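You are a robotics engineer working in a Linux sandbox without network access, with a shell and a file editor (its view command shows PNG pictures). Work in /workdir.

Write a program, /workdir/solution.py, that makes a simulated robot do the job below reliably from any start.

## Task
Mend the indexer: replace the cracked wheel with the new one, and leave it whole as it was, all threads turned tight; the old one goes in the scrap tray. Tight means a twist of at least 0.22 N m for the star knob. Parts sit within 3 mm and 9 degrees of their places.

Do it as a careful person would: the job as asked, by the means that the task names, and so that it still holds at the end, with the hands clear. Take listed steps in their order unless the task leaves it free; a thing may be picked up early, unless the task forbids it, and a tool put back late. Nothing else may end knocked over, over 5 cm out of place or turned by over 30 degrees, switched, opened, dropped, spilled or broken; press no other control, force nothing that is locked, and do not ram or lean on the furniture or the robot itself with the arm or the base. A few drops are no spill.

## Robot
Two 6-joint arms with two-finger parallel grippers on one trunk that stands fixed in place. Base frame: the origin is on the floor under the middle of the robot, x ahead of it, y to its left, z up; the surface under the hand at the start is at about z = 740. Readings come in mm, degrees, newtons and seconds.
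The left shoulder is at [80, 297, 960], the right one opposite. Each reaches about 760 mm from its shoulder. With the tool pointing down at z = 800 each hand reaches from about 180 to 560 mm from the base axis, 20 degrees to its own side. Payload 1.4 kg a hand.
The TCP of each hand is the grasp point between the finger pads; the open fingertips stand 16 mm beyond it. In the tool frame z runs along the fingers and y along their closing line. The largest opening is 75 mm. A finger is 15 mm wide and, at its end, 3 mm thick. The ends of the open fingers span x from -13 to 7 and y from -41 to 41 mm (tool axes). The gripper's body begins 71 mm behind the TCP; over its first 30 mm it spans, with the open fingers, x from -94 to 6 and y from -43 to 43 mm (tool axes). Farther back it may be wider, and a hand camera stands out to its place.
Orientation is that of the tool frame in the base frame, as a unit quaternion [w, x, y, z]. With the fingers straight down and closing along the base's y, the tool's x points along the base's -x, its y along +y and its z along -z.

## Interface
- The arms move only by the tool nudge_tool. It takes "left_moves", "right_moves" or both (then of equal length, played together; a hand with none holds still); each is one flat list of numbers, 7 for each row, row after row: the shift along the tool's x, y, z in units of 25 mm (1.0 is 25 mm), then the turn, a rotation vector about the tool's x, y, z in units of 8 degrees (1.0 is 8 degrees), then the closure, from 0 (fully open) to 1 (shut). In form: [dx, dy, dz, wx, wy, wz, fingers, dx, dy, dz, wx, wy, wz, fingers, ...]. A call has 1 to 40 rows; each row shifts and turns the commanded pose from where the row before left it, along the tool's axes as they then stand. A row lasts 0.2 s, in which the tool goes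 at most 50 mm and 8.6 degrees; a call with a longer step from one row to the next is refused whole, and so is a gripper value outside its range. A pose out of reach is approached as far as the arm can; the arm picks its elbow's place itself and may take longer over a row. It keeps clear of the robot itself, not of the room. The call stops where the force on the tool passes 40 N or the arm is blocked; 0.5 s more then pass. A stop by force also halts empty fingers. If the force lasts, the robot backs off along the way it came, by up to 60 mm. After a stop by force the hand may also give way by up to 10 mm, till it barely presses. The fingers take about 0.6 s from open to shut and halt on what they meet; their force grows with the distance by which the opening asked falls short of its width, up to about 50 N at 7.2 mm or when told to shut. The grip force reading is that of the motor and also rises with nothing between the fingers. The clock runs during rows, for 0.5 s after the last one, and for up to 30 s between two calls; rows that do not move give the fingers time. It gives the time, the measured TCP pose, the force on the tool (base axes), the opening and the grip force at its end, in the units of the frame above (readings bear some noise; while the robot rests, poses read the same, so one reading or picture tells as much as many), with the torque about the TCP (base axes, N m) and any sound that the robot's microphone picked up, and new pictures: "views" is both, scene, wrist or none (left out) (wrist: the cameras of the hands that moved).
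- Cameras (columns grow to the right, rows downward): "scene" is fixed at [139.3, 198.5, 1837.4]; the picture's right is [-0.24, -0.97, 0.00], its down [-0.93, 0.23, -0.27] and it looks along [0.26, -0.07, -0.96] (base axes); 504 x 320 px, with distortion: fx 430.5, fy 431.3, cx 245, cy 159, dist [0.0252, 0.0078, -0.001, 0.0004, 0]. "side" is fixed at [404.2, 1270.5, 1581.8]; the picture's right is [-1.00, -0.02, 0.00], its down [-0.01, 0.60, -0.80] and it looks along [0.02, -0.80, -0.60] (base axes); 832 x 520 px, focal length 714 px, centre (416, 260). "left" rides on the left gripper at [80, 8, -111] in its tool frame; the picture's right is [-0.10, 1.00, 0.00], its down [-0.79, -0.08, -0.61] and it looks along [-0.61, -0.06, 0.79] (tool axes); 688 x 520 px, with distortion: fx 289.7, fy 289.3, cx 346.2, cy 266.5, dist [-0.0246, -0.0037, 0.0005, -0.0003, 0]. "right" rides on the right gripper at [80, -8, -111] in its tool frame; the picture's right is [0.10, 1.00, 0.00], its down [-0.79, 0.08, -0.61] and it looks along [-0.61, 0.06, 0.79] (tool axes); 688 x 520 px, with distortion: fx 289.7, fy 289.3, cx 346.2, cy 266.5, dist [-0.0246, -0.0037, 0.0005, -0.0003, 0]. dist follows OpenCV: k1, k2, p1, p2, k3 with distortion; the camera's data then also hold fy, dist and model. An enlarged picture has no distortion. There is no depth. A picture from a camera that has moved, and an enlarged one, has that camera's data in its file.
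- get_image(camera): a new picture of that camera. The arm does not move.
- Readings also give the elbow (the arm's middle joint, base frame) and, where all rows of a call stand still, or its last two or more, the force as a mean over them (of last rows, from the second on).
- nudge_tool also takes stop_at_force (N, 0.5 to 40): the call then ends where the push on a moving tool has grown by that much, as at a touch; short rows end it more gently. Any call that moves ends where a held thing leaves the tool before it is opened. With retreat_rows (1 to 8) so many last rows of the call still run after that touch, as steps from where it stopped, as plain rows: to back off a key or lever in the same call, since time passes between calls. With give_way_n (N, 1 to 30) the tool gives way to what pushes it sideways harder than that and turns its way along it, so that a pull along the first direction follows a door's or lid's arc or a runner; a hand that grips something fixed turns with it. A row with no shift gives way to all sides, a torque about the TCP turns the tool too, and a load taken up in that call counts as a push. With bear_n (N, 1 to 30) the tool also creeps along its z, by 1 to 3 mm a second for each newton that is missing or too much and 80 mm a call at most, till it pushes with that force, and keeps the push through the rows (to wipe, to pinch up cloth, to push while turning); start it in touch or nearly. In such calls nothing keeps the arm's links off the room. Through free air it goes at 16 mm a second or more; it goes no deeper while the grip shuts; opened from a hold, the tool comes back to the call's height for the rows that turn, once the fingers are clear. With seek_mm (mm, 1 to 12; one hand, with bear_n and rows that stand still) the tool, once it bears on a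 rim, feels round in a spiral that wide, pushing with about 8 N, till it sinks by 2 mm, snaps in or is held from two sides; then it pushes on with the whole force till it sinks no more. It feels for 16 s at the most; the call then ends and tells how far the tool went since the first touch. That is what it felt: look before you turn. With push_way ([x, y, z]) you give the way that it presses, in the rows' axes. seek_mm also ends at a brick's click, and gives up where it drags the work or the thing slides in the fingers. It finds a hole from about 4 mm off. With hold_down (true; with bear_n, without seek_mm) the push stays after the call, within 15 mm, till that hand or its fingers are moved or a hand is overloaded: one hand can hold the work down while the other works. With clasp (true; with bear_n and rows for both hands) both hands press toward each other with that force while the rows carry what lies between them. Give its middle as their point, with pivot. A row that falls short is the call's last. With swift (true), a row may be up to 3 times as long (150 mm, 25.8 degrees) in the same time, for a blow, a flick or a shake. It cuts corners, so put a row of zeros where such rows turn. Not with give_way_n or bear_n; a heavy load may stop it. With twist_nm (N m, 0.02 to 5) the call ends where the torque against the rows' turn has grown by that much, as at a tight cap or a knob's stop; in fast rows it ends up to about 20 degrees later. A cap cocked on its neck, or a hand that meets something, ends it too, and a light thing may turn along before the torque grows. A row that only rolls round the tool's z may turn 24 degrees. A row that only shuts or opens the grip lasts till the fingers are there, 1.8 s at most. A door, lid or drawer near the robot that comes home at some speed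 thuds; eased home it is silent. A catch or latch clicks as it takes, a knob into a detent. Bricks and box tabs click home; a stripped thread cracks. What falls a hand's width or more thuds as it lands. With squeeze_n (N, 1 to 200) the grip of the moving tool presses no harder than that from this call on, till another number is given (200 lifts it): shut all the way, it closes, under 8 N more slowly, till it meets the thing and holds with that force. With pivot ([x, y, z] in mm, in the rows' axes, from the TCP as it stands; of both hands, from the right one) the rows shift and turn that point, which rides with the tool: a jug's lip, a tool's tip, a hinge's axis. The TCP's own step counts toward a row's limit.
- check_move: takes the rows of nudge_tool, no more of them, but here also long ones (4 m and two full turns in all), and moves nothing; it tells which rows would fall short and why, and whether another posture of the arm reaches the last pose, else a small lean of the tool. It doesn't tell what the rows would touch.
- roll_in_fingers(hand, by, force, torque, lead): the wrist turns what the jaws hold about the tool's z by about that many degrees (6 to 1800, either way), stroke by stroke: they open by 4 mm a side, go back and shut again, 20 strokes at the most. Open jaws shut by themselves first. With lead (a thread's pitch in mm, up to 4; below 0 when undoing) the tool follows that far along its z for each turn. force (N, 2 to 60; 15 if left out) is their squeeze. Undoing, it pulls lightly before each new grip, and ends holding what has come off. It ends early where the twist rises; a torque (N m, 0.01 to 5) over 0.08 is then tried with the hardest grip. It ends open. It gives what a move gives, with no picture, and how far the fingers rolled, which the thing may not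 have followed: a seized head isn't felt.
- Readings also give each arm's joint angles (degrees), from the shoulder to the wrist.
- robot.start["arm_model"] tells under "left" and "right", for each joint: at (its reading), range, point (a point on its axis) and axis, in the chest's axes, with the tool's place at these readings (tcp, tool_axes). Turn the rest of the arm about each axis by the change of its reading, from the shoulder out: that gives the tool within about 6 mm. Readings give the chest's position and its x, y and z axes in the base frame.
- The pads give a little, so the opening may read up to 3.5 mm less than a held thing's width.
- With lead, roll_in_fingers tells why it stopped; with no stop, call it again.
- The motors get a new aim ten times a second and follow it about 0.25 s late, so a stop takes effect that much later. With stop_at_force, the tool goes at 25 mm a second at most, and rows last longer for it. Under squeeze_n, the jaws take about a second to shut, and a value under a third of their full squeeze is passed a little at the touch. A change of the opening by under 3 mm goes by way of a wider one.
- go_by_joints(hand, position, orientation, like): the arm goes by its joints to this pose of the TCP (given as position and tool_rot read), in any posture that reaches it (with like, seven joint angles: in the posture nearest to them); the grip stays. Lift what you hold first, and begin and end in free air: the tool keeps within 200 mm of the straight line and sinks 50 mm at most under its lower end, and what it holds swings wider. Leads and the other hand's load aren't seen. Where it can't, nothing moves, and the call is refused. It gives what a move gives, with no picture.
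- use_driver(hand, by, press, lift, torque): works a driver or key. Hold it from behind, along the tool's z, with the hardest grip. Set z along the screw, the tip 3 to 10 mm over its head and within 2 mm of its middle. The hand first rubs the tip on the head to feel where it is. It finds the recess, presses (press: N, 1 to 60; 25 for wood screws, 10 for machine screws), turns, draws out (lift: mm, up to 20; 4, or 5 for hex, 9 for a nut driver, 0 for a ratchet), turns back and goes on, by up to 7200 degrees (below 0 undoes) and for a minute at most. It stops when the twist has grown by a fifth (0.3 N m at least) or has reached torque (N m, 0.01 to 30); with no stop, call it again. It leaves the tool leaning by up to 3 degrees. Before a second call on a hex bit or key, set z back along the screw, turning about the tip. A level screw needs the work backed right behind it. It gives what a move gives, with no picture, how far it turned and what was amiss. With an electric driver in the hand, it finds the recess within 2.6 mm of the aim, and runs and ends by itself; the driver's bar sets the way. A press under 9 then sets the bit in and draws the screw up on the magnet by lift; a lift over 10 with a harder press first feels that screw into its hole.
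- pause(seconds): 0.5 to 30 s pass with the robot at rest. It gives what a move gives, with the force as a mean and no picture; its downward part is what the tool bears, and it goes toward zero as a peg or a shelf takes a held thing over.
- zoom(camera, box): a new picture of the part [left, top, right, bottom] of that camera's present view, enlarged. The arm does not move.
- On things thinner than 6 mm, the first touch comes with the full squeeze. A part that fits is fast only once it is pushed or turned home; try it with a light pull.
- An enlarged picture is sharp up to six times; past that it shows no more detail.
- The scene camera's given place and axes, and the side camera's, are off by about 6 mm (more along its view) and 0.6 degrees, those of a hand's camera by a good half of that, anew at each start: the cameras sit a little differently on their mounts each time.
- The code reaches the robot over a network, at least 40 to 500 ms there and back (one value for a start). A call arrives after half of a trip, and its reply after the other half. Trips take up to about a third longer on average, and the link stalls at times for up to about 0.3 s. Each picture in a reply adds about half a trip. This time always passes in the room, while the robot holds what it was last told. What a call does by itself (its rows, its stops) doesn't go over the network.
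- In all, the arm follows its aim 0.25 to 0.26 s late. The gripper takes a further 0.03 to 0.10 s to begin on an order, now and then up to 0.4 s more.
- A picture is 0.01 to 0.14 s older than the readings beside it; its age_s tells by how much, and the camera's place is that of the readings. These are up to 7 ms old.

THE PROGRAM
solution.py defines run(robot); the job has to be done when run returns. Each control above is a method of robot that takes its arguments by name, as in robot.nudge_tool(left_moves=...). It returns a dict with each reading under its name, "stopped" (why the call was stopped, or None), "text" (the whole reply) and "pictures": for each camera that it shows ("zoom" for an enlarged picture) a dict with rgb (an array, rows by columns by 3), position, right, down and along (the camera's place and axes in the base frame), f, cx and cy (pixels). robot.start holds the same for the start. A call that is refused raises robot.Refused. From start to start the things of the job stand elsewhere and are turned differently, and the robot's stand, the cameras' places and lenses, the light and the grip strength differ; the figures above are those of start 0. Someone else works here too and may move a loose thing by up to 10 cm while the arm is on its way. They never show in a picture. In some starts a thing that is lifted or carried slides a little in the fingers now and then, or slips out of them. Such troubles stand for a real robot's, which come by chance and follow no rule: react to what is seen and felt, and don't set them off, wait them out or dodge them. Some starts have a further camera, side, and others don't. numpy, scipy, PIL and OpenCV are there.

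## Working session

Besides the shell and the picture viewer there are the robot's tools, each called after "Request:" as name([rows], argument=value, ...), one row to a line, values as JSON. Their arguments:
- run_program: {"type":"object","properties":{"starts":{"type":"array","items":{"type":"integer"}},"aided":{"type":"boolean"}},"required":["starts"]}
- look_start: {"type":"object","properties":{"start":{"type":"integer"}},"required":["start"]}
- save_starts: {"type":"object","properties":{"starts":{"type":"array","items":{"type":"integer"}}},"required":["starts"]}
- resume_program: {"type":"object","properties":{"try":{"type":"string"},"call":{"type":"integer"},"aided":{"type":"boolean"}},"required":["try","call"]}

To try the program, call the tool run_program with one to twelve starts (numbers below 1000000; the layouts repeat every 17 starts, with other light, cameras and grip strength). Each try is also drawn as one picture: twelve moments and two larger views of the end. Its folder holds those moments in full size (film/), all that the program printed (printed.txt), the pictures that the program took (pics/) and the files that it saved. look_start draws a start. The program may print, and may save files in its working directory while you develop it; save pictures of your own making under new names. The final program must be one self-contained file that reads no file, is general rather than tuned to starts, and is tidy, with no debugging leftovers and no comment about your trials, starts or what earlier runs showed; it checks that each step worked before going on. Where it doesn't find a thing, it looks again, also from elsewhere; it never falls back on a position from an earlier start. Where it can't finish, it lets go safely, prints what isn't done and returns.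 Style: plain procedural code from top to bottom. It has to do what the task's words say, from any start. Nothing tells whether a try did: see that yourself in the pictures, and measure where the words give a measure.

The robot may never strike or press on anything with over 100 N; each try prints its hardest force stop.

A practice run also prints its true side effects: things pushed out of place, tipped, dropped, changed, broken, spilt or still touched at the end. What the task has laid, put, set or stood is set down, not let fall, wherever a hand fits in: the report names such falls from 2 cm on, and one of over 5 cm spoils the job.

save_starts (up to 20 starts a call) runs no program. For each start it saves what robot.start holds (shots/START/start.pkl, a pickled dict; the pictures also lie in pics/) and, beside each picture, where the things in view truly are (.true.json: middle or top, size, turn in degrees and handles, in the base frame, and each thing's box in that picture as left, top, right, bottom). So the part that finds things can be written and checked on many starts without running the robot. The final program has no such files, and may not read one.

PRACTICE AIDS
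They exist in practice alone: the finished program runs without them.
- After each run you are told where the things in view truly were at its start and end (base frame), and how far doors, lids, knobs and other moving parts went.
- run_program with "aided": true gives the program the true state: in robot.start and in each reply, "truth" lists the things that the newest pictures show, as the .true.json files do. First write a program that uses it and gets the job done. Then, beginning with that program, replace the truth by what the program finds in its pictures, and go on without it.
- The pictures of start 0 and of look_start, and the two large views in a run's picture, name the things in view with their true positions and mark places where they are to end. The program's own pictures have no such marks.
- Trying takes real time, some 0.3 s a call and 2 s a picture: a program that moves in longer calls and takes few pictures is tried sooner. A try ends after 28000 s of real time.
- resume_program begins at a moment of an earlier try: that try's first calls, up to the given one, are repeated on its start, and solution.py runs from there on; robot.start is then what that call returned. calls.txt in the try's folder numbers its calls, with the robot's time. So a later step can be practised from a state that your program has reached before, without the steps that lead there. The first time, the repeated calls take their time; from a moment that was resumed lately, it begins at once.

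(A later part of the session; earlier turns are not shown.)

```bash
cd /workdir; cat src/g_handle.py
```

```text
# ---------------------------------------------------------------- planning grips

LEANS = (0, 8, 16, 24)
SQUEEZE = 35.0
ROBOT_FRONT = 175.0  # a hand that is low down stays ahead of this
OPENING = 18.0  # the open fingers are this much wider than the part


@cache
def hand_points(gap):
    """Points on the outside of the fingers, the gripper's body and the camera, in the tool's frame."""
    points = [grid(np.linspace(-95, 10, 11), spaced(66, 11), [-58]), grid(np.linspace(20, 105, 9), spaced(27, 9), [-88])]
    for z in np.linspace(13, -50, 9):
        back, thick = np.interp(-z, [-13, 14, 62], [-4, -33, -85]), np.interp(-z, [-13, 14, 62], [3.5, 8.5, 29])
        points.append(grid(np.linspace(back, 7, 7), np.outer([-1, 1], [gap / 2, gap / 2 + thick]).ravel(), [z]))
    return np.vstack(points)


def clearance(bench, part, tool):
    """Least distance from the opened hand to what stands round the part that it grips."""
    points = carry(tool, hand_points(part.width + OPENING))
    cells = ((points[None, :, :2] - CELLS[0, 0]) / CELL)
    least = max((sample(bench.off_board, cells)[0] + 0.5 * (points[:, 2] - TABLE)).min(), 4)
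    least = min(least, max(20 + (points[:, 0].min() - ROBOT_FRONT) / 6, 4))
    obstacles = [(bench.base.pose, solid) for solid in BASE.solids[:5]]
    if off_shaft(bench, tool) > 12:
        things = [thing for thing in lying_about(bench) + indexer(bench, part) if thing is not part]
        obstacles = [(thing.pose, solid) for thing in things for solid in thing.shape.solids
                     if not (thing is bench.tray and norm(thing.pose[:2, 3] - tool[:2, 3]) < 60)]
    for pose, solid in obstacles:
        own = carry(inv(pose), points)
        beside = sample(solid.beside, (own[None, :, :2] - solid.corner) * 4)[0]
        least = min(least, np.maximum(beside, 3 * (own[:, 2] - solid.top) + 3).min())
    return least


def strain(bench, hand, part, tool):
    """How awkward it is to hold a part with this tool pose; infinite if it cannot be done."""
    lift = CLEAR - tool[2, 3] if off_shaft(bench, tool) < 12 else 40
    room = room_at(hand, tool)
    if room > 2.5:
        room = min(room, room_at(hand, raised(tool, lift)) + 1)
    gap = clearance(bench, part, tool) if room > 2.5 else 0
    return np.inf if gap < 3 else max(10 - room, 0) + 0.6 * max(20 - gap, 0)


def best_placing(bench, hand, part, in_tool, goals):
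    """Of several (cost, pose) for a held part, the best, with the strain added to its cost."""
    best = np.inf, None
    for cost, goal in sorted(goals, key=lambda option: option[0]):
        if cost < best[0]:
            cost += strain(bench, hand, part, goal @ inv(in_tool))
            best = (cost, goal) if cost < best[0] else best
    return best


def any_turn(hand, place, in_tool):
    """Upright poses at a place; those cost least for which the wrist stays near its middle."""
    goals = [upright(*place, yaw) for yaw in range(0, 360, 15)]
    rolls = [abs(wrap(facing(goal @ inv(in_tool)) - bearing_of(hand, place))) for goal in goals]
    return [(roll / 40, goal) for roll, goal in zip(rolls, goals) if roll < 112]


def seatings(bench, hand, part, in_tool):
    """The poses in which a part can sit on the shaft; its former one costs least."""
    seat = raised(bench.base.pose, part.seat)
    if part.shape.period != 90:
        return any_turn(hand, seat[:3, 3], in_tool)
    return [(5 * (k > 0 and part is not bench.new), seat @ upright(0, 0, 0, 90 * k)) for k in range(4)]


def grip_pose(part, yaw, lean):
    pose = part.pose if tilt_of(part.pose) > 4 else levelled(part.pose)
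    return pose @ pointing_down((0, 0, part.grip + lean / 16), yaw, lean)


def plan_grip(bench, hand, part, goals=None):
    """The best (yaw, lean) for gripping a part and taking it on to one of goals(in_tool), or None."""
    best, least = None, np.inf
    for lean in LEANS:
        hopeless = set()
        for yaw in np.arange(0, 360, part.flats):
            tool = grip_pose(part, yaw, lean)
            cost = 0.8 * lean + abs(wrap(facing(tool) - facing(tool_pose(hand)))) / 50
            cost += strain(bench, hand, part, tool) if cost < least and yaw % 90 not in hopeless else np.inf
            if cost < least and goals:
                in_tool = inv(tool) @ part.pose
                cost += best_placing(bench, hand, part, in_tool, goals(in_tool))[0]
                hopeless |= {yaw % 90} if cost == np.inf else set()
            if cost < least:
                best, least = (yaw, lean), cost
    return best


def free_spot(bench, hand, part, cost):
    """A pose on the bare table for the held part, where the map of costs is low."""
    bare = bench.bare.copy()
    for thing in [bench.base, *lying_about(bench)]:
        own = carry(inv(thing.pose), np.insert(CELLS, 2, TABLE, axis=-1))[..., :2]
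        outline = thing.shape.solids[0].outline
        bare &= (abs(own) > abs(outline).max(0) + 4).any(-1) | (norm(own, axis=-1) > thing.shape.radius + 4)
    room = cv2.distanceTransform(bare.astype(np.uint8), cv2.DIST_L2, 5) * CELL - part.shape.radius
    cost = np.where(room > 16, cost + 3 * np.maximum(45 - room, 0), np.inf)
    cost += 6 * np.maximum(ROBOT_FRONT + 95 - CELLS[..., 0], 0)
    cost += 2 * np.maximum(abs(norm(CELLS - hand.points[0, :2], axis=-1) - 340) - 90, 0)
    best = np.inf, None
    for _ in range(25):
        index = np.unravel_index(np.argmin(cost), cost.shape)
        if cost[index] >= best[0]:
            break
        awkward, goal = best_placing(bench, hand, part, part.pose, any_turn(hand, (*CELLS[index], TABLE), part.pose))
        best = min(best, (cost[index] + 10 * awkward, goal), key=lambda option: option[0])
        cost[norm(CELLS - CELLS[index], axis=-1) < 22] = np.inf
    if best[1] is None:
        raise Trouble(f"there is no room on the table for the {part.name}")
    return best[1]


# ---------------------------------------------------------------- picking and placing

def grasp(hand, part, squeeze=SQUEEZE):
    set_gap(hand, 0, squeeze_n=squeeze)
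    if not -6 < hand.gap - part.width < 5:
        set_gap(hand, part.width + OPENING)
        raise Trouble(f"the fingers missed the {part.name}")
    hand.load, part.pose, part.held = part, inv(tool_pose(hand)) @ part.pose, True


def let_go(hand):
    send(hand, [hand.joints])
    set_gap(hand, disown(hand).width + OPENING)


def pick(bench, hand, part, goals=None):
    """Go to a part, grip it and lift it clear."""
    for _ in range(4):
        grip = plan_grip(bench, hand, part, goals) or plan_grip(bench, hand, part)
        if grip is None:
            raise Trouble(f"the {hand.name} hand cannot get at the {part.name}")
        planned = grip_pose(part, *grip)
        go_over(hand, planned)
        set_gap(hand, part.width + OPENING)
        move(hand, raised(planned, min(40, max(CLEAR - planned[2, 3], 25))), step=20)
        look_for(bench, hand, part, SEATED if off_shaft(bench, part.pose) < 6 else LOOSE)
        miss = difference(grip_pose(part, *grip), planned)
        if norm(miss[:3]) < 15 and norm(miss[3:]) < 10:
            break
    else:
        raise Trouble(f"the {part.name} does not stay in one place")
    move(hand, raised(grip_pose(part, *grip), 20), step=12)
    move(hand, raised(grip_pose(part, *grip), 5), step=6)
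    look_for(bench, hand, part, SEATED)
    settle(hand, grip_pose(part, *grip), 1.2, 1.0, 4)
    grasp(hand, part)
    lift(bench, hand)


def pull_off(bench, hand):
    """Take a load that is on the shaft up over the stud, with too light a pull to lift the indexer."""
    tool, part = tool_pose(hand), hand.load
    way = TABLE + STUD_TOP + 6 - placed(hand, part)[2, 3]
    if off_shaft(bench, tool) < 12 and way > 4:
        if move(hand, raised(tool, way), step=5, free=False, stop_at_force=13)["stopped"]:
            let_go(hand)
            raise Trouble(f"the {part.name} does not come off the shaft")
    bench.stack = [other for other in bench.stack if other is not part]


def lift(bench, hand):
    pull_off(bench, hand)
    rise(hand)
    check_load(bench, hand)


def check_load(bench, hand):
    pose = look(bench, hand, hand.load, GRIPPED)
    if not recognised(hand.load):
        raise Trouble(f"the {hand.load.name} is not seen well in the hand")
    return pose


def set_down(bench, hand, goal):
    """Lower the load until it bears on what is under it, let go, and see where it stands."""
    part = hand.load
    move(hand, raised(goal, 20) @ inv(part.pose), step=20)
    look(bench, hand, part, GRIPPED)
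    move(hand, raised(goal, 2) @ inv(part.pose), step=6, free=False)
    for depth in range(2, 22, 4):
        height = tool_pose(hand)[2, 3]
        move(hand, raised(goal, -depth) @ inv(part.pose), step=5, free=False)
        if height - tool_pose(hand)[2, 3] < 1.8:
            break
    if placed(hand, part)[2, 3] > goal[2, 3] + 8:
        raise Trouble(f"the {part.name} does not come down to its place")
    let_go(hand)
    part.pose = upright(*part.pose[:2, 3], goal[2, 3], yaw_of(part.pose))
    move(hand, within_reach(hand, raised(tool_pose(hand), 35)), step=12)
    look(bench, hand, part, LOOSE)
    if not recognised(part):
        find(bench, hand, part)


def park(bench, hand, cost=None):
    """Set the load down on bare table: near the indexer, but leaving free what both hands reach."""
    part = hand.load
    if cost is None:
        cost = np.maximum(norm(CELLS - bench.base.pose[:2, 3], axis=-1), 170)
        cost += np.clip(600 - norm(CELLS - bench.right.points[0, :2], axis=-1), 0, 40) * 4
    goal = free_spot(bench, hand, part, cost)
    for _ in range(4):
        go_over(hand, goal @ inv(part.pose))
        chart(bench, hand, photograph(hand))
        if bench.bare[norm(CELLS - goal[:2, 3], axis=-1) < part.shape.radius + 10].mean() > 0.97:
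            return set_down(bench, hand, goal)
        goal = free_spot(bench, hand, part, cost)
    raise Trouble(f"no bare place was found for the {part.name}")


def line_up(bench, hand, goal):
    """Bring the load to goal in free air, by eye."""
    for slack in (0.9, 1.2, 1.5, 2.0, 3.0):
        miss = difference(goal, check_load(bench, hand))
        if norm(miss[:2]) < slack and abs(miss[2]) < 3 and norm(miss[3:]) < 0.3 + slack:
            return
        settle(hand, goal @ inv(hand.load.pose), 0.8, 2.0, 2)
    raise Trouble(f"the {hand.load.name} could not be lined up with the shaft")


def feel_round(hand, middle, radius, turn):
    """Spiral the load out and in again about a pose, rocking it a little."""
    changes = [np.sin(np.radians(way / 6)) * np.array([*heading(way) * radius, 0, *heading(1.7 * way) * turn / 3,
                                                       heading(0.6 * way)[1] * turn]) for way in range(0, 1081, 30)]
    move(hand, *[displaced(middle, change) @ inv(hand.load.pose) for change in changes], step=1.8, turn=2, free=False)


def slide_down(bench, hand, goal, slack):
    """Push the load down the shaft to goal, feeling for the way if it sticks."""
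    part = hand.load
    for attempt in range(4):
        if attempt:
            stuck = raised(goal, placed(hand, part)[2, 3] - goal[2, 3] - 3.3)
            feel_round(hand, stuck, 3 + attempt / 2, 1 + 2.5 * attempt * (part.shape.period == 90))
        move(hand, raised(goal, -3) @ inv(part.pose), step=5, free=False, stop_at_force=16)
        if check_load(bench, hand)[2, 3] - goal[2, 3] < slack:
            return
    raise Trouble(f"the {part.name} sticks on the shaft")


def thread_on(bench, hand, rest):
    """Take the load over the stud and down the shaft until its underside is at the height rest."""
    part = hand.load
    goal = best_placing(bench, hand, part, part.pose, seatings(bench, hand, part, part.pose))[1]
    if goal is None:
        raise Trouble(f"the {part.name} is held so that it cannot be put on")
    foot = raised(goal, -part.seat)
    go_over(hand, raised(foot, STUD_TOP + 16) @ inv(part.pose))
    line_up(bench, hand, raised(foot, STUD_TOP + 5))
    slide_down(bench, hand, raised(foot, max(rest, 127)), 2.5)
    if rest < 101:
        slide_down(bench, hand, raised(foot, 102), 2.5)
    if rest < 120:
        slide_down(bench, hand, raised(foot, rest), 1.3)


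def is_seated(bench, part):
    miss = difference(raised(bench.base.pose, part.seat), part.pose)
    turned = abs(wrap(yaw_of(part.pose) - yaw_of(bench.base.pose), 90)) if part.shape.period == 90 else 0
    return recognised(part) and norm(miss[:2]) < 2.5 and abs(miss[2]) < 1.5 and tilt_of(part.pose) < 4 and turned < 6
```

```bash
cd /workdir; cat src/h_job.py; cat dev/hooks.py dev/full.py dev/lg.py dev/mk.sh dev/off.py dev/ed.py
```

```text
# ---------------------------------------------------------------- the knob

PITCH = 1.25
THREAD = 8.0  # the knob rests on the start of the thread this far over its seat
TWIST = 0.4  # N m as the motors read it; their friction is the margin over the 0.22 asked for
PROOF = 8.0  # turned this far past a seated knob, the wrist presses harder than TWIST
UNDO, DO_UP = 1, -1


def knob_height(bench, hand):
    return placed(hand, bench.knob)[2, 3] - TABLE - bench.knob.seat


def on_stud(bench, hand):
    """Whether the knob is down on the stud, where its thread may have taken."""
    knob = placed(hand, bench.knob)
    return off_shaft(bench, knob) < 5 and tilt_of(knob) < 8 and -3 < knob_height(bench, hand) < THREAD + 2.5


def on_knob(bench, height, yaw, lean):
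    """Tool pose that holds the knob at a height over its seat."""
    place = bench.base.pose[:3, 3] + [0, 0, bench.knob.seat + height + bench.knob.grip + lean / 16]
    return pointing_down(place, yaw, lean)


def wrist_range(bench, hand, lean):
    """The widest run of directions that the tool can face on the knob."""
    runs, run = [(0, 0)], []
    for yaw in bearing_of(hand, bench.base.pose[:2, 3]) + spaced(112, 8):
        run = [*run, yaw] if room_at(hand, on_knob(bench, THREAD + 8, yaw, lean)) > 2.5 else []
        runs += [(run[0], run[-1])] if run else []
    return max(runs, key=np.ptp)


def stroke_plan(bench, hand, way):
    """The lean of the tool, and the directions that it faces at the start and the end of a stroke."""
    lean = max(LEANS, key=lambda lean: min(np.ptp(wrist_range(bench, hand, lean)), 240) - 6 * lean)
    return (lean, *wrist_range(bench, hand, lean)[::way])


def turns_to(bench, hand, yaw):
    """Steps of a turn about the shaft, from the way that the tool faces to yaw, through the wrist's middle."""
    bearing = bearing_of(hand, bench.base.pose[:2, 3])
    return np.linspace(0, wrap(yaw - bearing) - wrap(facing(tool_pose(hand)) - bearing), 13)[1:]


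def grip_knob(bench, hand, yaw, lean):
    """Bring the open hand round to face yaw, grip the knob, and return its height over its seat."""
    knob = bench.knob
    if off_shaft(bench, tool_pose(hand)) > 10 or tool_pose(hand)[2, 3] > CLEAR - 15:
        go_over(hand, on_knob(bench, 0, yaw, lean))
        set_gap(hand, knob.width + OPENING)
        look_for(bench, hand, knob, SEATED * [1, 1, 1, 1, 1, 4])
        move(hand, on_knob(bench, knob_height(bench, hand), yaw, lean), step=8)
    else:
        height, start = knob_height(bench, hand), facing(tool_pose(hand))
        move(hand, *[on_knob(bench, height, start + by, lean) for by in turns_to(bench, hand, yaw)], turn=20)
    knob.pose = upright(*bench.base.pose[:2, 3], knob.pose[2, 3], yaw_of(knob.pose))
    look_for(bench, hand, knob, SEATED * [1, 1, 1, 1, 1, 2])
    height = knob_height(bench, hand)
    settle(hand, on_knob(bench, height, yaw, lean), 2.0, 2.0, 2)
    grasp(hand, knob, 60)
    return height


def turn_knob(bench, hand, yaw, push, rate, **options):
    """Turn the gripped knob along its thread, aiming push lower, until the tool faces yaw."""
    knob = placed(hand, bench.knob)
    goals = [upright(*bench.base.pose[:2, 3], knob[2, 3] - push + PITCH * by / 360, yaw_of(knob) + by)
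             for by in turns_to(bench, hand, yaw)]
    return move(hand, *[goal @ inv(bench.knob.pose) for goal in goals], turn=rate, free=False, **options)


def unscrew(bench, hand):
    """Turn the knob, stroke by stroke, until a light pull takes it off."""
    lean, start, end = stroke_plan(bench, hand, UNDO)
    for _ in range(30):
        height = grip_knob(bench, hand, start, lean)
        turn_knob(bench, hand, end, -0.5, 18)
        if height > THREAD - 2.2:
            before = tool_pose(hand)
            move(hand, raised(before, 8), step=5, free=False)
            if tool_pose(hand)[2, 3] - before[2, 3] > 3:
                return lift(bench, hand)
        let_go(hand)
    raise Trouble("the knob does not come off")


def start_thread(bench, hand):
    """Set the knob on the stud and give it a first turn, so that the thread takes."""
    thread_on(bench, hand, bench.knob.seat + THREAD)
    turn_knob(bench, hand, wrist_range(bench, hand, 180 - tilt_of(bench.knob.pose))[0], 3, 7, twist_nm=TWIST)
    let_go(hand)


def turn_down(bench, hand, end, height):
    """Give the gripped knob one stroke, and tell whether it came to a stop where it withstands the twist."""
    for _ in range(3):
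        reply = turn_knob(bench, hand, end, 3 if height > THREAD - 1.5 else 1, 4 if height < 1 else 14, twist_nm=TWIST)
        if not reply["stopped"] or turns_to(bench, hand, end)[-1] > -PROOF:
            break
        turn_knob(bench, hand, facing(tool_pose(hand)) - PROOF, 1, 2)
        if take_reading(hand, hand.robot.pause(seconds=0.6))[hand.name + "_ft_torque"][2] > TWIST:
            return True
    return False


def tighten(bench, hand):
    """Turn the knob down, stroke by stroke, and tell whether it got tight on its seat."""
    lean, start, end = stroke_plan(bench, hand, DO_UP)
    for stroke in range(30):
        height = grip_knob(bench, hand, start, lean)
        tight = turn_down(bench, hand, end, height)
        let_go(hand)
        if tight or stroke > 5 and height > THREAD - 1.2:
            return height < 1.6
    return False


# ---------------------------------------------------------------- the job

TRIES = 8


def take_over(bench, hand):
    """Clear the way for a hand."""
    stand_by(bench.left if hand is bench.right else bench.right)
    wake(bench, hand)


def take_off(bench, part):
    hand = bench.left
    if part.lost:
        find(bench, hand, part)
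    if not part.held and part is bench.knob and on_stud(bench, hand):
        unscrew(bench, hand)
    elif not part.held:
        pick(bench, hand, part)
    park(bench, hand)


def places_in_tray(bench, hand, in_tool):
    """Poses for the cracked wheel in the middle of the scrap tray, or a little nearer to the hand's stand."""
    middle = bench.tray.pose[:2, 3]
    return [(cost + nearer / 5, goal) for nearer in (0, 16)
            for cost, goal in any_turn(hand, (*middle - nearer * heading(bearing_of(hand, middle)), TABLE + 4), in_tool)]


def lay_in_tray(bench, hand):
    wheel, tray = hand.load, bench.tray
    for attempt in range(5):
        goal = best_placing(bench, hand, wheel, wheel.pose, places_in_tray(bench, hand, wheel.pose))[1]
        if goal is None:
            raise Trouble(f"the {hand.name} hand does not reach into the scrap tray")
        aimed = tray.pose
        go_over(hand, goal @ inv(wheel.pose))
        find(bench, hand, tray)
        if norm(difference(tray.pose, aimed)[:2]) < 12 and norm(difference(goal, placed(hand, wheel))[:2]) < 70:
            return set_down(bench, hand, frame(tray.pose[:3, 3] - aimed[:3, 3]) @ goal)
    raise Trouble("the scrap tray does not stay in one place")


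def scrap(bench):
    """Take the cracked wheel to the scrap tray with a hand that reaches both, else by way of the table."""
    wheel, tray, left, right = bench.cracked, bench.tray, bench.left, bench.right
    if tray.pose is None:
        take_over(bench, right)
        find(bench, right, tray)
    if wheel.lost:
        hand = min((left, right), key=lambda hand: norm(wheel.pose[:2, 3] - hand.points[0, :2]))
        take_over(bench, hand)
        find(bench, hand, wheel)
    able = [hand for hand in (left, right) if hand.load] or [
        hand for hand in (left, right) if plan_grip(bench, hand, wheel, partial(places_in_tray, bench, hand))]
    hand = able[0] if able else right
    if not able:
        take_over(bench, left)
        pick(bench, left, wheel)
        park(bench, left, 3 * np.maximum(norm(CELLS - right.points[0, :2], axis=-1), 420))
    if not hand.load:
        take_over(bench, hand)
        pick(bench, hand, wheel, partial(places_in_tray, bench, hand))
    lay_in_tray(bench, hand)
    if abs(carry(inv(tray.pose), wheel.pose[:3, 3])[:2]).max() > 45 or wheel.pose[2, 3] > TABLE + 12:
        raise Trouble("the cracked wheel does not lie in the scrap tray")
    take_over(bench, left)


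def put_on(bench, part):
    hand = bench.left
    if part.lost or part.pose is None:
        find(bench, hand, part)
    if part.held or not (on_stud(bench, hand) if part is bench.knob else is_seated(bench, part)):
        if not part.held:
            pick(bench, hand, part, partial(seatings, bench, hand, part))
        if part is bench.knob:
            start_thread(bench, hand)
        else:
            thread_on(bench, hand, part.seat)
            let_go(hand)
            move(hand, raised(tool_pose(hand), 20), step=8)
            look(bench, hand, part, SEATED)
            if not is_seated(bench, part):
                raise Trouble(f"the {part.name} is not on its seat")
    bench.stack = [*[other for other in bench.stack if other is not part], part]


def fasten(bench):
    put_on(bench, bench.knob)
    if not tighten(bench, bench.left):
        unscrew(bench, bench.left)
        raise Trouble("the knob does not run down to its seat")
    rise(bench.left)


def get_ready(bench):
    stand_by(bench.right)
    find_indexer(bench)
    survey(bench)


def recover(bench):
    """After trouble: free the fingers, take both hands up, and put down a load that is held badly."""
    for hand in (bench.left, bench.right):
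        if hand.load is bench.knob and on_stud(bench, hand):
            let_go(hand)
        if not hand.load and hand.gap < 20:
            set_gap(hand, 50)
        if hand.load:
            pull_off(bench, hand)
        rise(hand)
        if hand.load:
            park(bench, hand)


def plan_job(bench):
    return [("finding the indexer", get_ready),
            *[(f"taking off the {part.name}", partial(take_off, part=part)) for part in bench.kept[::-1]],
            ("scrapping the cracked wheel", scrap),
            *[(f"putting on the {part.name}", partial(put_on, part=part)) for part in [bench.new, *bench.kept[:-1]]],
            ("screwing the star knob tight", fasten)]


def keep_trying(bench, step):
    for attempt in range(TRIES):
        try:
            if attempt:
                recover(bench)
            step(bench)
            return True
        except (Trouble, bench.left.robot.Refused) as trouble:
            print("Trouble:", trouble)
    return False


def run(robot):
    bench = make_bench(robot)
    steps = plan_job(bench)
    while steps and keep_trying(bench, steps[0][1]):
        del steps[0]
    keep_trying(bench, recover)
    print("Not done: " + ", ".join(name for name, _ in steps) if steps else "The indexer is mended.")
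# ======== development hooks
import pickle, time as _time, sys as _sys, traceback as _tb, io as _io
from PIL import Image as _Image
np.set_printoptions(precision=2,suppress=True,linewidth=220)
TRIES=5; _TR={}; _B=[None]; _fit=fit; _N=[0]; _R=[None]; KEEP_PKL=True
def log(*a):
    with open('log.txt','a') as f: print(*a,file=f)
def _overlay(hand,picture,things):
    im=picture['rgb'].copy(); poses=in_camera(hand,things)
    for k in range(len(things)):
        e=visible_edges(picture,things,poses,k)
        if len(e)<4: continue
        uv,n=pixels_and_normals(picture,poses[k],e); d,g=nearest_edge(picture,uv,n,3)
        for q,a,b in zip(uv,d,g): cv2.circle(im,tuple(int(t) for t in np.round(q*8)),8,(0,255,0) if abs(a)<1.2 and b>2.5 else (255,0,0),-1,cv2.LINE_AA,3)
    cs,_=cv2.findContours(picture['covered'],cv2.RETR_LIST,cv2.CHAIN_APPROX_SIMPLE); cv2.drawContours(im,cs,-1,(255,255,0),1)
    return im
def _who():
    f=_sys._getframe(2); out=[]
    while f and len(out)<4:
        n=f.f_code.co_name
        if n in('keep_trying','run'): break
        if n not in('send','follow','g','<listcomp>','wrapped'): out.append(n)
        f=f.f_back
    return '<'.join(out)
def _err(hand,t):
    n={'washer':'clamp washer','spacer':'wheel spacer','indexer':'indexer base'}.get(getattr(t,'name',0),getattr(t,'name',0))
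    if n not in _TR or 'indexer base' not in _TR or _TR[n][0]<hand.robot.n-2 or _B[0].base.pose is None: return ''
    T=_TR[n][1]; P=placed(hand,t)
    if n!='indexer base': P=tpose(_TR['indexer base'][1])@inv(_B[0].base.pose)@P
    return f"ERR {(carry(P,[0,0,t.shape.height/2])-T['centre']).round(1)} {wrap(yaw_of(P)-T['yaw'],t.shape.period) if t.shape.period else 0:.1f} true tilt {T['tilt']}"
def fit(hand,pictures,things,*a,**k):
    pre=[t.pose for t in things]; cal0=hand.calibration.copy(); d0=hand.doubt; T0=tool_pose(hand)
    _fit(hand,pictures,things,*a,**k); _N[0]+=1; t0=things[0]
    log(f'  fit{_N[0]} {_who()} dT',difference(tool_pose(hand),T0),' '.join(f'{getattr(t,"name","fingers")[:5]}:{t.match:.2f}/{t.seen}' for t in things if t.seen or t is t0),p6(placed(hand,t0)),*(['in',t0.pose[:3,3]] if t0.held else []),_err(hand,t0))
    _Image.fromarray(np.hstack([cv2.resize(_overlay(hand,p,things),(688,520)) for p in pictures])).save(f'fit{_N[0]:03d}.jpg',quality=80)
    if KEEP_PKL: pickle.dump(dict(hand={k:v for k,v in vars(hand).items() if k not in('robot','reply','load')},cal0=cal0,doubt0=d0,reading={k:v for k,v in hand.reply.items() if k!='pictures'},
        pictures=[{**{k:v for k,v in p.items() if k not in('tones','covered','rgb','tints')},'png':cv2.imencode('.jpg',p['rgb'],[1,97,cv2.IMWRITE_JPEG_SAMPLING_FACTOR,cv2.IMWRITE_JPEG_SAMPLING_FACTOR_444])[1]} for p in pictures],
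        things=[dict(name=getattr(t,'name','fingers'),pre=p,pose=t.pose,held=t.held,spread=t.spread,match=t.match) for t,p in zip(things,pre)]),open(f'fit{_N[0]:03d}.pkl','wb'))
def p6(T): return np.r_[T[:3,3],yaw_of(T),tilt_of(T)]
def truth(r): return {t['name']:t for t in r['truth'] if 'centre' in t}
def tpose(t): return upright(t['centre'][0],t['centre'][1],t['foot_top_z'][0],t['yaw'])
def extra(r): return [l for l in r['text'].split('\n') if l.strip() and not l.startswith(('left_','right_','chest','time_s','left joints','right joints'))]
_send=send
def send(hand,aims,**o):
    try: return _send(hand,aims,**o)
    finally:
        r=hand.reply;h=hand.name;T=tool_pose(hand)
        log(f'c{hand.robot.n} t={r["time_s"]} {h[0]} {_who()}',T[:3,3].round(1),f'yaw {facing(T):.0f} lean {180-tilt_of(T):.1f} F',r[h+'_ft_force'],'Tz',r[h+'_ft_torque'][2],'gap',hand.gap,r['stopped'] or '',*[x for x in extra(r) if not r['stopped'] or r['stopped'] not in x])
_sightings=sightings
def sightings(hand,picture,thing,level,near,span):
    f=_sightings(hand,picture,thing,level,near,span); log('  sightings',thing.name,level,*[f'{s:.2f}@{p[:2,3].round()}' for s,p in f]); return f
class Counted:
    def __init__(s,robot,n=0): s._r=robot; s.n=n; s.start=robot.start; s.Refused=robot.Refused
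    def __getattr__(s,k):
        f=getattr(s._r,k)
        def g(**kw):
            s.n+=1; r=f(**kw)
            if r.get('truth') and r.get('pictures'): _TR.update({t['name']:(s.n,t) for t in r['truth'] if 'centre' in t})
            return r
        return g
_CONST=['BASE','WHEEL','SPACER','CAM','WASHER','KNOB','TRAY','PURPLE','RED','GREEN','BRASS','TAN','WHITE','GREY','BLACK']
class _P(pickle.Pickler):
    def persistent_id(s,o):
        if isinstance(o,Counted): return 'robot'
        for c in _CONST:
            if o is globals()[c]: return c
def save_state(bench,k):
    R=bench.left.robot
    with open(f'state{k}.pkl','wb') as f: _P(f).dump((R.n,_N[0],R.start,bench))
    log('STATE',k,'call',R.n)
def load_state(robot,path):
    R=Counted(robot)
    class U(pickle.Unpickler):
        def persistent_load(s,i): return R if i=='robot' else globals()[i]
    R.n,_N[0],R.start,bench=U(open(path,'rb')).load()
    for h in (bench.left,bench.right): vars(h).setdefault('refused',[])
    return bench
def snap(tag,hand,picture,**more):
    pickle.dump(dict(hand={k:v for k,v in vars(hand).items() if k not in('robot','reply','load')},reading={k:v for k,v in hand.reply.items() if k!='pictures'},things=[],
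        pictures=[{**{k:v for k,v in picture.items() if k not in('tones','covered','rgb','tints')},'png':cv2.imencode('.png',picture['rgb'])[1]}],**more),open(f'{tag}.pkl','wb'))
_Tinit=Trouble.__init__
def _ti(s,*a): log('TROUBLE',*a); Exception.__init__(s,*a)
Trouble.__init__=_ti
def dev_run(bench,first=0,last=99):
    steps=plan_job(bench); _B[0]=bench
    for k,(name,step) in enumerate(steps):
        if k<first: continue
        save_state(bench,k)
        if k>last: print('stopped before',name); return
        log('=====',name,'cpu',round(_time.process_time()))
        if not keep_trying(bench,step): print('FAILED',name); break
    else: print('done',bench.left.reply['time_s'])
    save_state(bench,'end'); keep_trying(bench,recover)
_pause=take_reading
def take_reading(hand,reply):
    if _sys._getframe(1).f_code.co_name=='turn_down': log('   pause T',reply[hand.name+'_ft_torque'])
    return _pause(hand,reply)
def run(robot):
    bench=make_bench(Counted(robot)); dev_run(bench)
import sys,re
# lg.py run from to [filter]
f=sys.argv[1]; a=int(sys.argv[2]); b=int(sys.argv[3]); pat=sys.argv[4] if len(sys.argv)>4 else ''
for i,l in enumerate(open(f'/workdir/runs/{f}/log.txt'),1):
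    if a<=i<=b and re.search(pat,l):
        l=re.sub(r' +',' ',l.rstrip()); l=re.sub(r'\[ ','[',l)
        l=re.sub(r'(\w+<\w+)(<\w+)+',r'\1',l); l=re.sub(r'dT \[(\S+) (\S+) (\S+) [^\]]*\]',r'dT \1 \2 \3',l)
        l=re.sub(r'(\d\.\d)\d',r'\1',l) if False else l
        l=re.sub(r' (crack|pocke|timin|washe|space|new w):\S+(?=.*:)','',l) if False else l
        print(i,l.replace(' true tilt',' tt')[:230])
#!/bin/bash
cd /workdir; cat src/[a-z]_*.py dev/hooks.py "$@" > solution.py; python3 -m py_compile solution.py
# offline helpers
import sys,glob,pickle,io
exec(''.join(open(f).read() for f in sorted(glob.glob('/workdir/src/[a-z]_*.py'))))
np.set_printoptions(precision=2,suppress=True,linewidth=220)
from PIL import Image
def load_fit(path,before=False):
    d=pickle.load(open(path,'rb')); hand=Record(**{'hue':None,**d['hand']}); hand.reply=d['reading']
    if before: hand.calibration=d['cal0']; hand.doubt=d['doubt0']
    pics=[prepared(hand,{**p,'rgb':cv2.imdecode(p['png'],1)}) for p in d['pictures']]
    return hand,pics,d['things']
def overlay(hand,picture,things,scale=1):
    im=cv2.resize(picture['rgb'],None,fx=scale,fy=scale,interpolation=cv2.INTER_CUBIC); poses=in_camera(hand,things)
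    for k in range(len(things)):
        e=visible_edges(picture,things,poses,k)
        if len(e)<4: continue
        uv,n=pixels_and_normals(picture,poses[k],e); d,g=nearest_edge(picture,uv,n,3)
        for q,a,b in zip(uv,d,g): cv2.circle(im,tuple(int(t) for t in np.round(((q+.5)*scale-.5)*8)),8,(0,255,0) if abs(a)<1.2 and b>2.5 else (255,0,0),-1,cv2.LINE_AA,3)
    return im
def mont(ims,cols,path='/tmp/m.jpg'):
    h=max(i.shape[0] for i in ims); w=max(i.shape[1] for i in ims); W=np.zeros((h*((len(ims)+cols-1)//cols),w*cols,3),np.uint8)
    for i,im in enumerate(ims): W[(i//cols)*h:][:im.shape[0],(i%cols)*w:][:,:im.shape[1]]=im
    Image.fromarray(W).save(path,quality=90)
def p6(T): return np.r_[T[:3,3],yaw_of(T),tilt_of(T)]
def load_snap(path):
    d=pickle.load(open(path,'rb')); hand,pics,_=load_fit(path); return hand,pics[0],d.get('truth')
def tpose(t): return upright(t['centre'][0],t['centre'][1],t['foot_top_z'][0],t['yaw'])
def sub(p,*pairs):
    p='/workdir/'+p; s=open(p).read()
    for a,b in pairs:
        assert s.count(a)==1,(p,a,s.count(a)); s=s.replace(a,b)
    open(p,'w').write(s)
def redo(p,start,end,text):
    p='/workdir/'+p; s=open(p).read(); a=s.index(start); b=s.index(end,a+1) if end else len(s)
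    open(p,'w').write(s[:a]+text+s[b:])
```

```bash
cd /workdir; for r in runs/019_*; do echo "== $r"; grep -n -E "TROUBLE|pause T|sound|thud|crack[s ]|click" $r/log.txt | grep -v -E "fit[0-9]|sightings|=====" | cut -c1-170 | head -20; tail -1 $r/calls.txt | cut -c1-100; done
```

```text
== runs/019_start35
236:TROUBLE the left hand does not reach into the scrap tray
564:   pause T [0.24, 0.36, 1.26]
651 1043.7 s nudge_tool
== runs/019_start36
512:   pause T [0.01, 0.32, 1.1]
578 795.1 s nudge_tool
== runs/019_start37
251:TROUBLE the left hand does not reach into the scrap tray
295:TROUBLE the right hand cannot get at the cracked wheel
329:TROUBLE the right hand cannot get at the cracked wheel
357:TROUBLE the right hand cannot get at the cracked wheel
372:TROUBLE the fingers missed the cracked wheel
399 627.2 s nudge_tool
== runs/019_start38
483:   pause T [-0.04, -0.1, 1.03]
554 803.2 s nudge_tool
== runs/019_start39
484:   pause T [-0.11, -0.07, 1.09]
557 798.6 s nudge_tool
== runs/019_start41
238:TROUBLE the left hand does not reach into the scrap tray
547:   pause T [-0.07, 0.49, 1.17]
619 928.2 s nudge_tool
== runs/019_start42
284:TROUBLE the right hand cannot reach [ 496. -156.  924.]
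301:TROUBLE the cracked wheel is not where it was
328:TROUBLE the right hand cannot reach [ 498. -157.  925.]
636:   pause T [0.24, 0.46, 0.11]
639:   pause T [0.13, 0.67, 1.16]
726 1408.3 s nudge_tool
== runs/019_start44
132:TROUBLE the washer slipped out of the left hand
133:c135 t=246.4 l travel<go_over<park<take_off [371.4 247.9 926.2] yaw 25 lean 0.4 F [-2.2, 1.1, -0.8] Tz 0.04 gap 0.0 stopped in row 9 (left hand): the held thing left 
141:TROUBLE the left hand cannot get at the washer
142:TROUBLE the left hand cannot get at the washer
143:TROUBLE the left hand cannot get at the washer
144:TROUBLE the left hand cannot get at the washer
139 249.4 s get_image
== runs/019_start45
341:TROUBLE the spacer is not on its seat
387:TROUBLE the pocket wheel slipped out of the left hand
388:c437 t=631.2 l move<rise<lift<pick [339.  429.6 914.6] yaw -75 lean 0.3 F [-0.6, 0.1, -0.5] Tz -0.01 gap 0.0 stopped in row 19 (left hand): the held thing left the to
584:   pause T [0.05, 0.22, 0.06]
587:   pause T [-0.02, 0.53, 1.07]
683 994.0 s nudge_tool
== runs/019_start47
533:   pause T [0.07, -0.41, 0.24]
536:   pause T [0.26, 0.46, 1.01]
595 905.7 s nudge_tool
```

```bash
cd /workdir; for r in runs/019_*; do echo "== $r"; grep -E "^=====|^STATE" $r/log.txt | sed -E 's/===== //; s/STATE [0-9a-z]+ call//' | tr '\n' ';' | sed -E 's/taking off the |putting on the //g' | cut -c1-420; echo; echo spirals $(grep -c "feel_round" $r/log.txt) strokes_undo $(grep -c "turn_knob<unscrew" $r/log.txt) strokes_do $(grep -c "grasp<grip_knob<tighten" $r/log.txt); done
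```

```text
== runs/019_start35
 0;finding the indexer cpu 1; 20;star knob cpu 25; 111;washer cpu 40; 139;timing cam cpu 44; 167;pocket wheel cpu 47; 199;spacer cpu 51; 228;scrapping the cracked wheel cpu 53; 339;new wheel cpu 86; 378;spacer cpu 90; 416;pocket wheel cpu 94; 460;timing cam cpu 100; 497;washer cpu 105; 533;screwing the star knob tight cpu 109; 651;

spirals 0 strokes_undo 10 strokes_do 10
== runs/019_start36
 0;finding the indexer cpu 1; 20;star knob cpu 26; 112;washer cpu 43; 141;timing cam cpu 47; 170;pocket wheel cpu 50; 198;spacer cpu 52; 227;scrapping the cracked wheel cpu 55; 267;new wheel cpu 61; 309;spacer cpu 66; 344;pocket wheel cpu 70; 384;timing cam cpu 75; 426;washer cpu 80; 459;screwing the star knob tight cpu 85; 578;

spirals 0 strokes_undo 10 strokes_do 10
== runs/019_start37
 0;finding the indexer cpu 1; 20;star knob cpu 25; 124;washer cpu 45; 155;timing cam cpu 49; 186;pocket wheel cpu 52; 215;spacer cpu 56; 244;scrapping the cracked wheel cpu 58; 396;

spirals 0 strokes_undo 11 strokes_do 0
== runs/019_start38
 0;finding the indexer cpu 1; 21;star knob cpu 25; 112;washer cpu 42; 140;timing cam cpu 45; 169;pocket wheel cpu 48; 197;spacer cpu 51; 226;scrapping the cracked wheel cpu 54; 262;new wheel cpu 59; 302;spacer cpu 64; 337;pocket wheel cpu 69; 380;timing cam cpu 74; 416;washer cpu 78; 449;screwing the star knob tight cpu 83; 554;

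spirals 0 strokes_undo 10 strokes_do 10
== runs/019_start39
 0;finding the indexer cpu 1; 21;star knob cpu 23; 113;washer cpu 43; 142;timing cam cpu 46; 170;pocket wheel cpu 49; 198;spacer cpu 52; 227;scrapping the cracked wheel cpu 54; 261;new wheel cpu 62; 303;spacer cpu 66; 340;pocket wheel cpu 71; 379;timing cam cpu 76; 415;washer cpu 80; 448;screwing the star knob tight cpu 84; 557;

spirals 0 strokes_undo 10 strokes_do 10
== runs/019_start41
 0;finding the indexer cpu 1; 24;star knob cpu 31; 120;washer cpu 47; 148;timing cam cpu 51; 177;pocket wheel cpu 54; 205;spacer cpu 57; 234;scrapping the cracked wheel cpu 60; 299;new wheel cpu 82; 349;spacer cpu 87; 389;pocket wheel cpu 90; 434;timing cam cpu 96; 470;washer cpu 101; 506;screwing the star knob tight cpu 107; 619;

spirals 2 strokes_undo 10 strokes_do 10
== runs/019_start42
 0;finding the indexer cpu 1; 20;star knob cpu 25; 129;washer cpu 45; 158;timing cam cpu 49; 188;pocket wheel cpu 51; 216;spacer cpu 54; 244;scrapping the cracked wheel cpu 57; 398;new wheel cpu 94; 452;spacer cpu 99; 499;pocket wheel cpu 107; 538;timing cam cpu 112; 578;washer cpu 118; 616;screwing the star knob tight cpu 127; 726;

spirals 4 strokes_undo 11 strokes_do 10
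== runs/019_start44
 0;finding the indexer cpu 1; 20;star knob cpu 26; 117;washer cpu 41; 139;

spirals 0 strokes_undo 10 strokes_do 0
== runs/019_start45
 0;finding the indexer cpu 1; 20;star knob cpu 25; 111;washer cpu 43; 141;timing cam cpu 46; 170;pocket wheel cpu 49; 199;spacer cpu 52; 228;scrapping the cracked wheel cpu 55; 305;new wheel cpu 69; 345;spacer cpu 72; 424;pocket wheel cpu 82; 476;timing cam cpu 88; 525;washer cpu 95; 567;screwing the star knob tight cpu 101; 683;

spirals 1 strokes_undo 10 strokes_do 10
== runs/019_start47
 0;finding the indexer cpu 1; 20;star knob cpu 26; 116;washer cpu 46; 145;timing cam cpu 50; 174;pocket wheel cpu 53; 206;spacer cpu 56; 234;scrapping the cracked wheel cpu 58; 292;new wheel cpu 74; 327;spacer cpu 77; 371;pocket wheel cpu 81; 407;timing cam cpu 86; 446;washer cpu 92; 488;screwing the star knob tight cpu 102; 595;

spirals 0 strokes_undo 10 strokes_do 10
```

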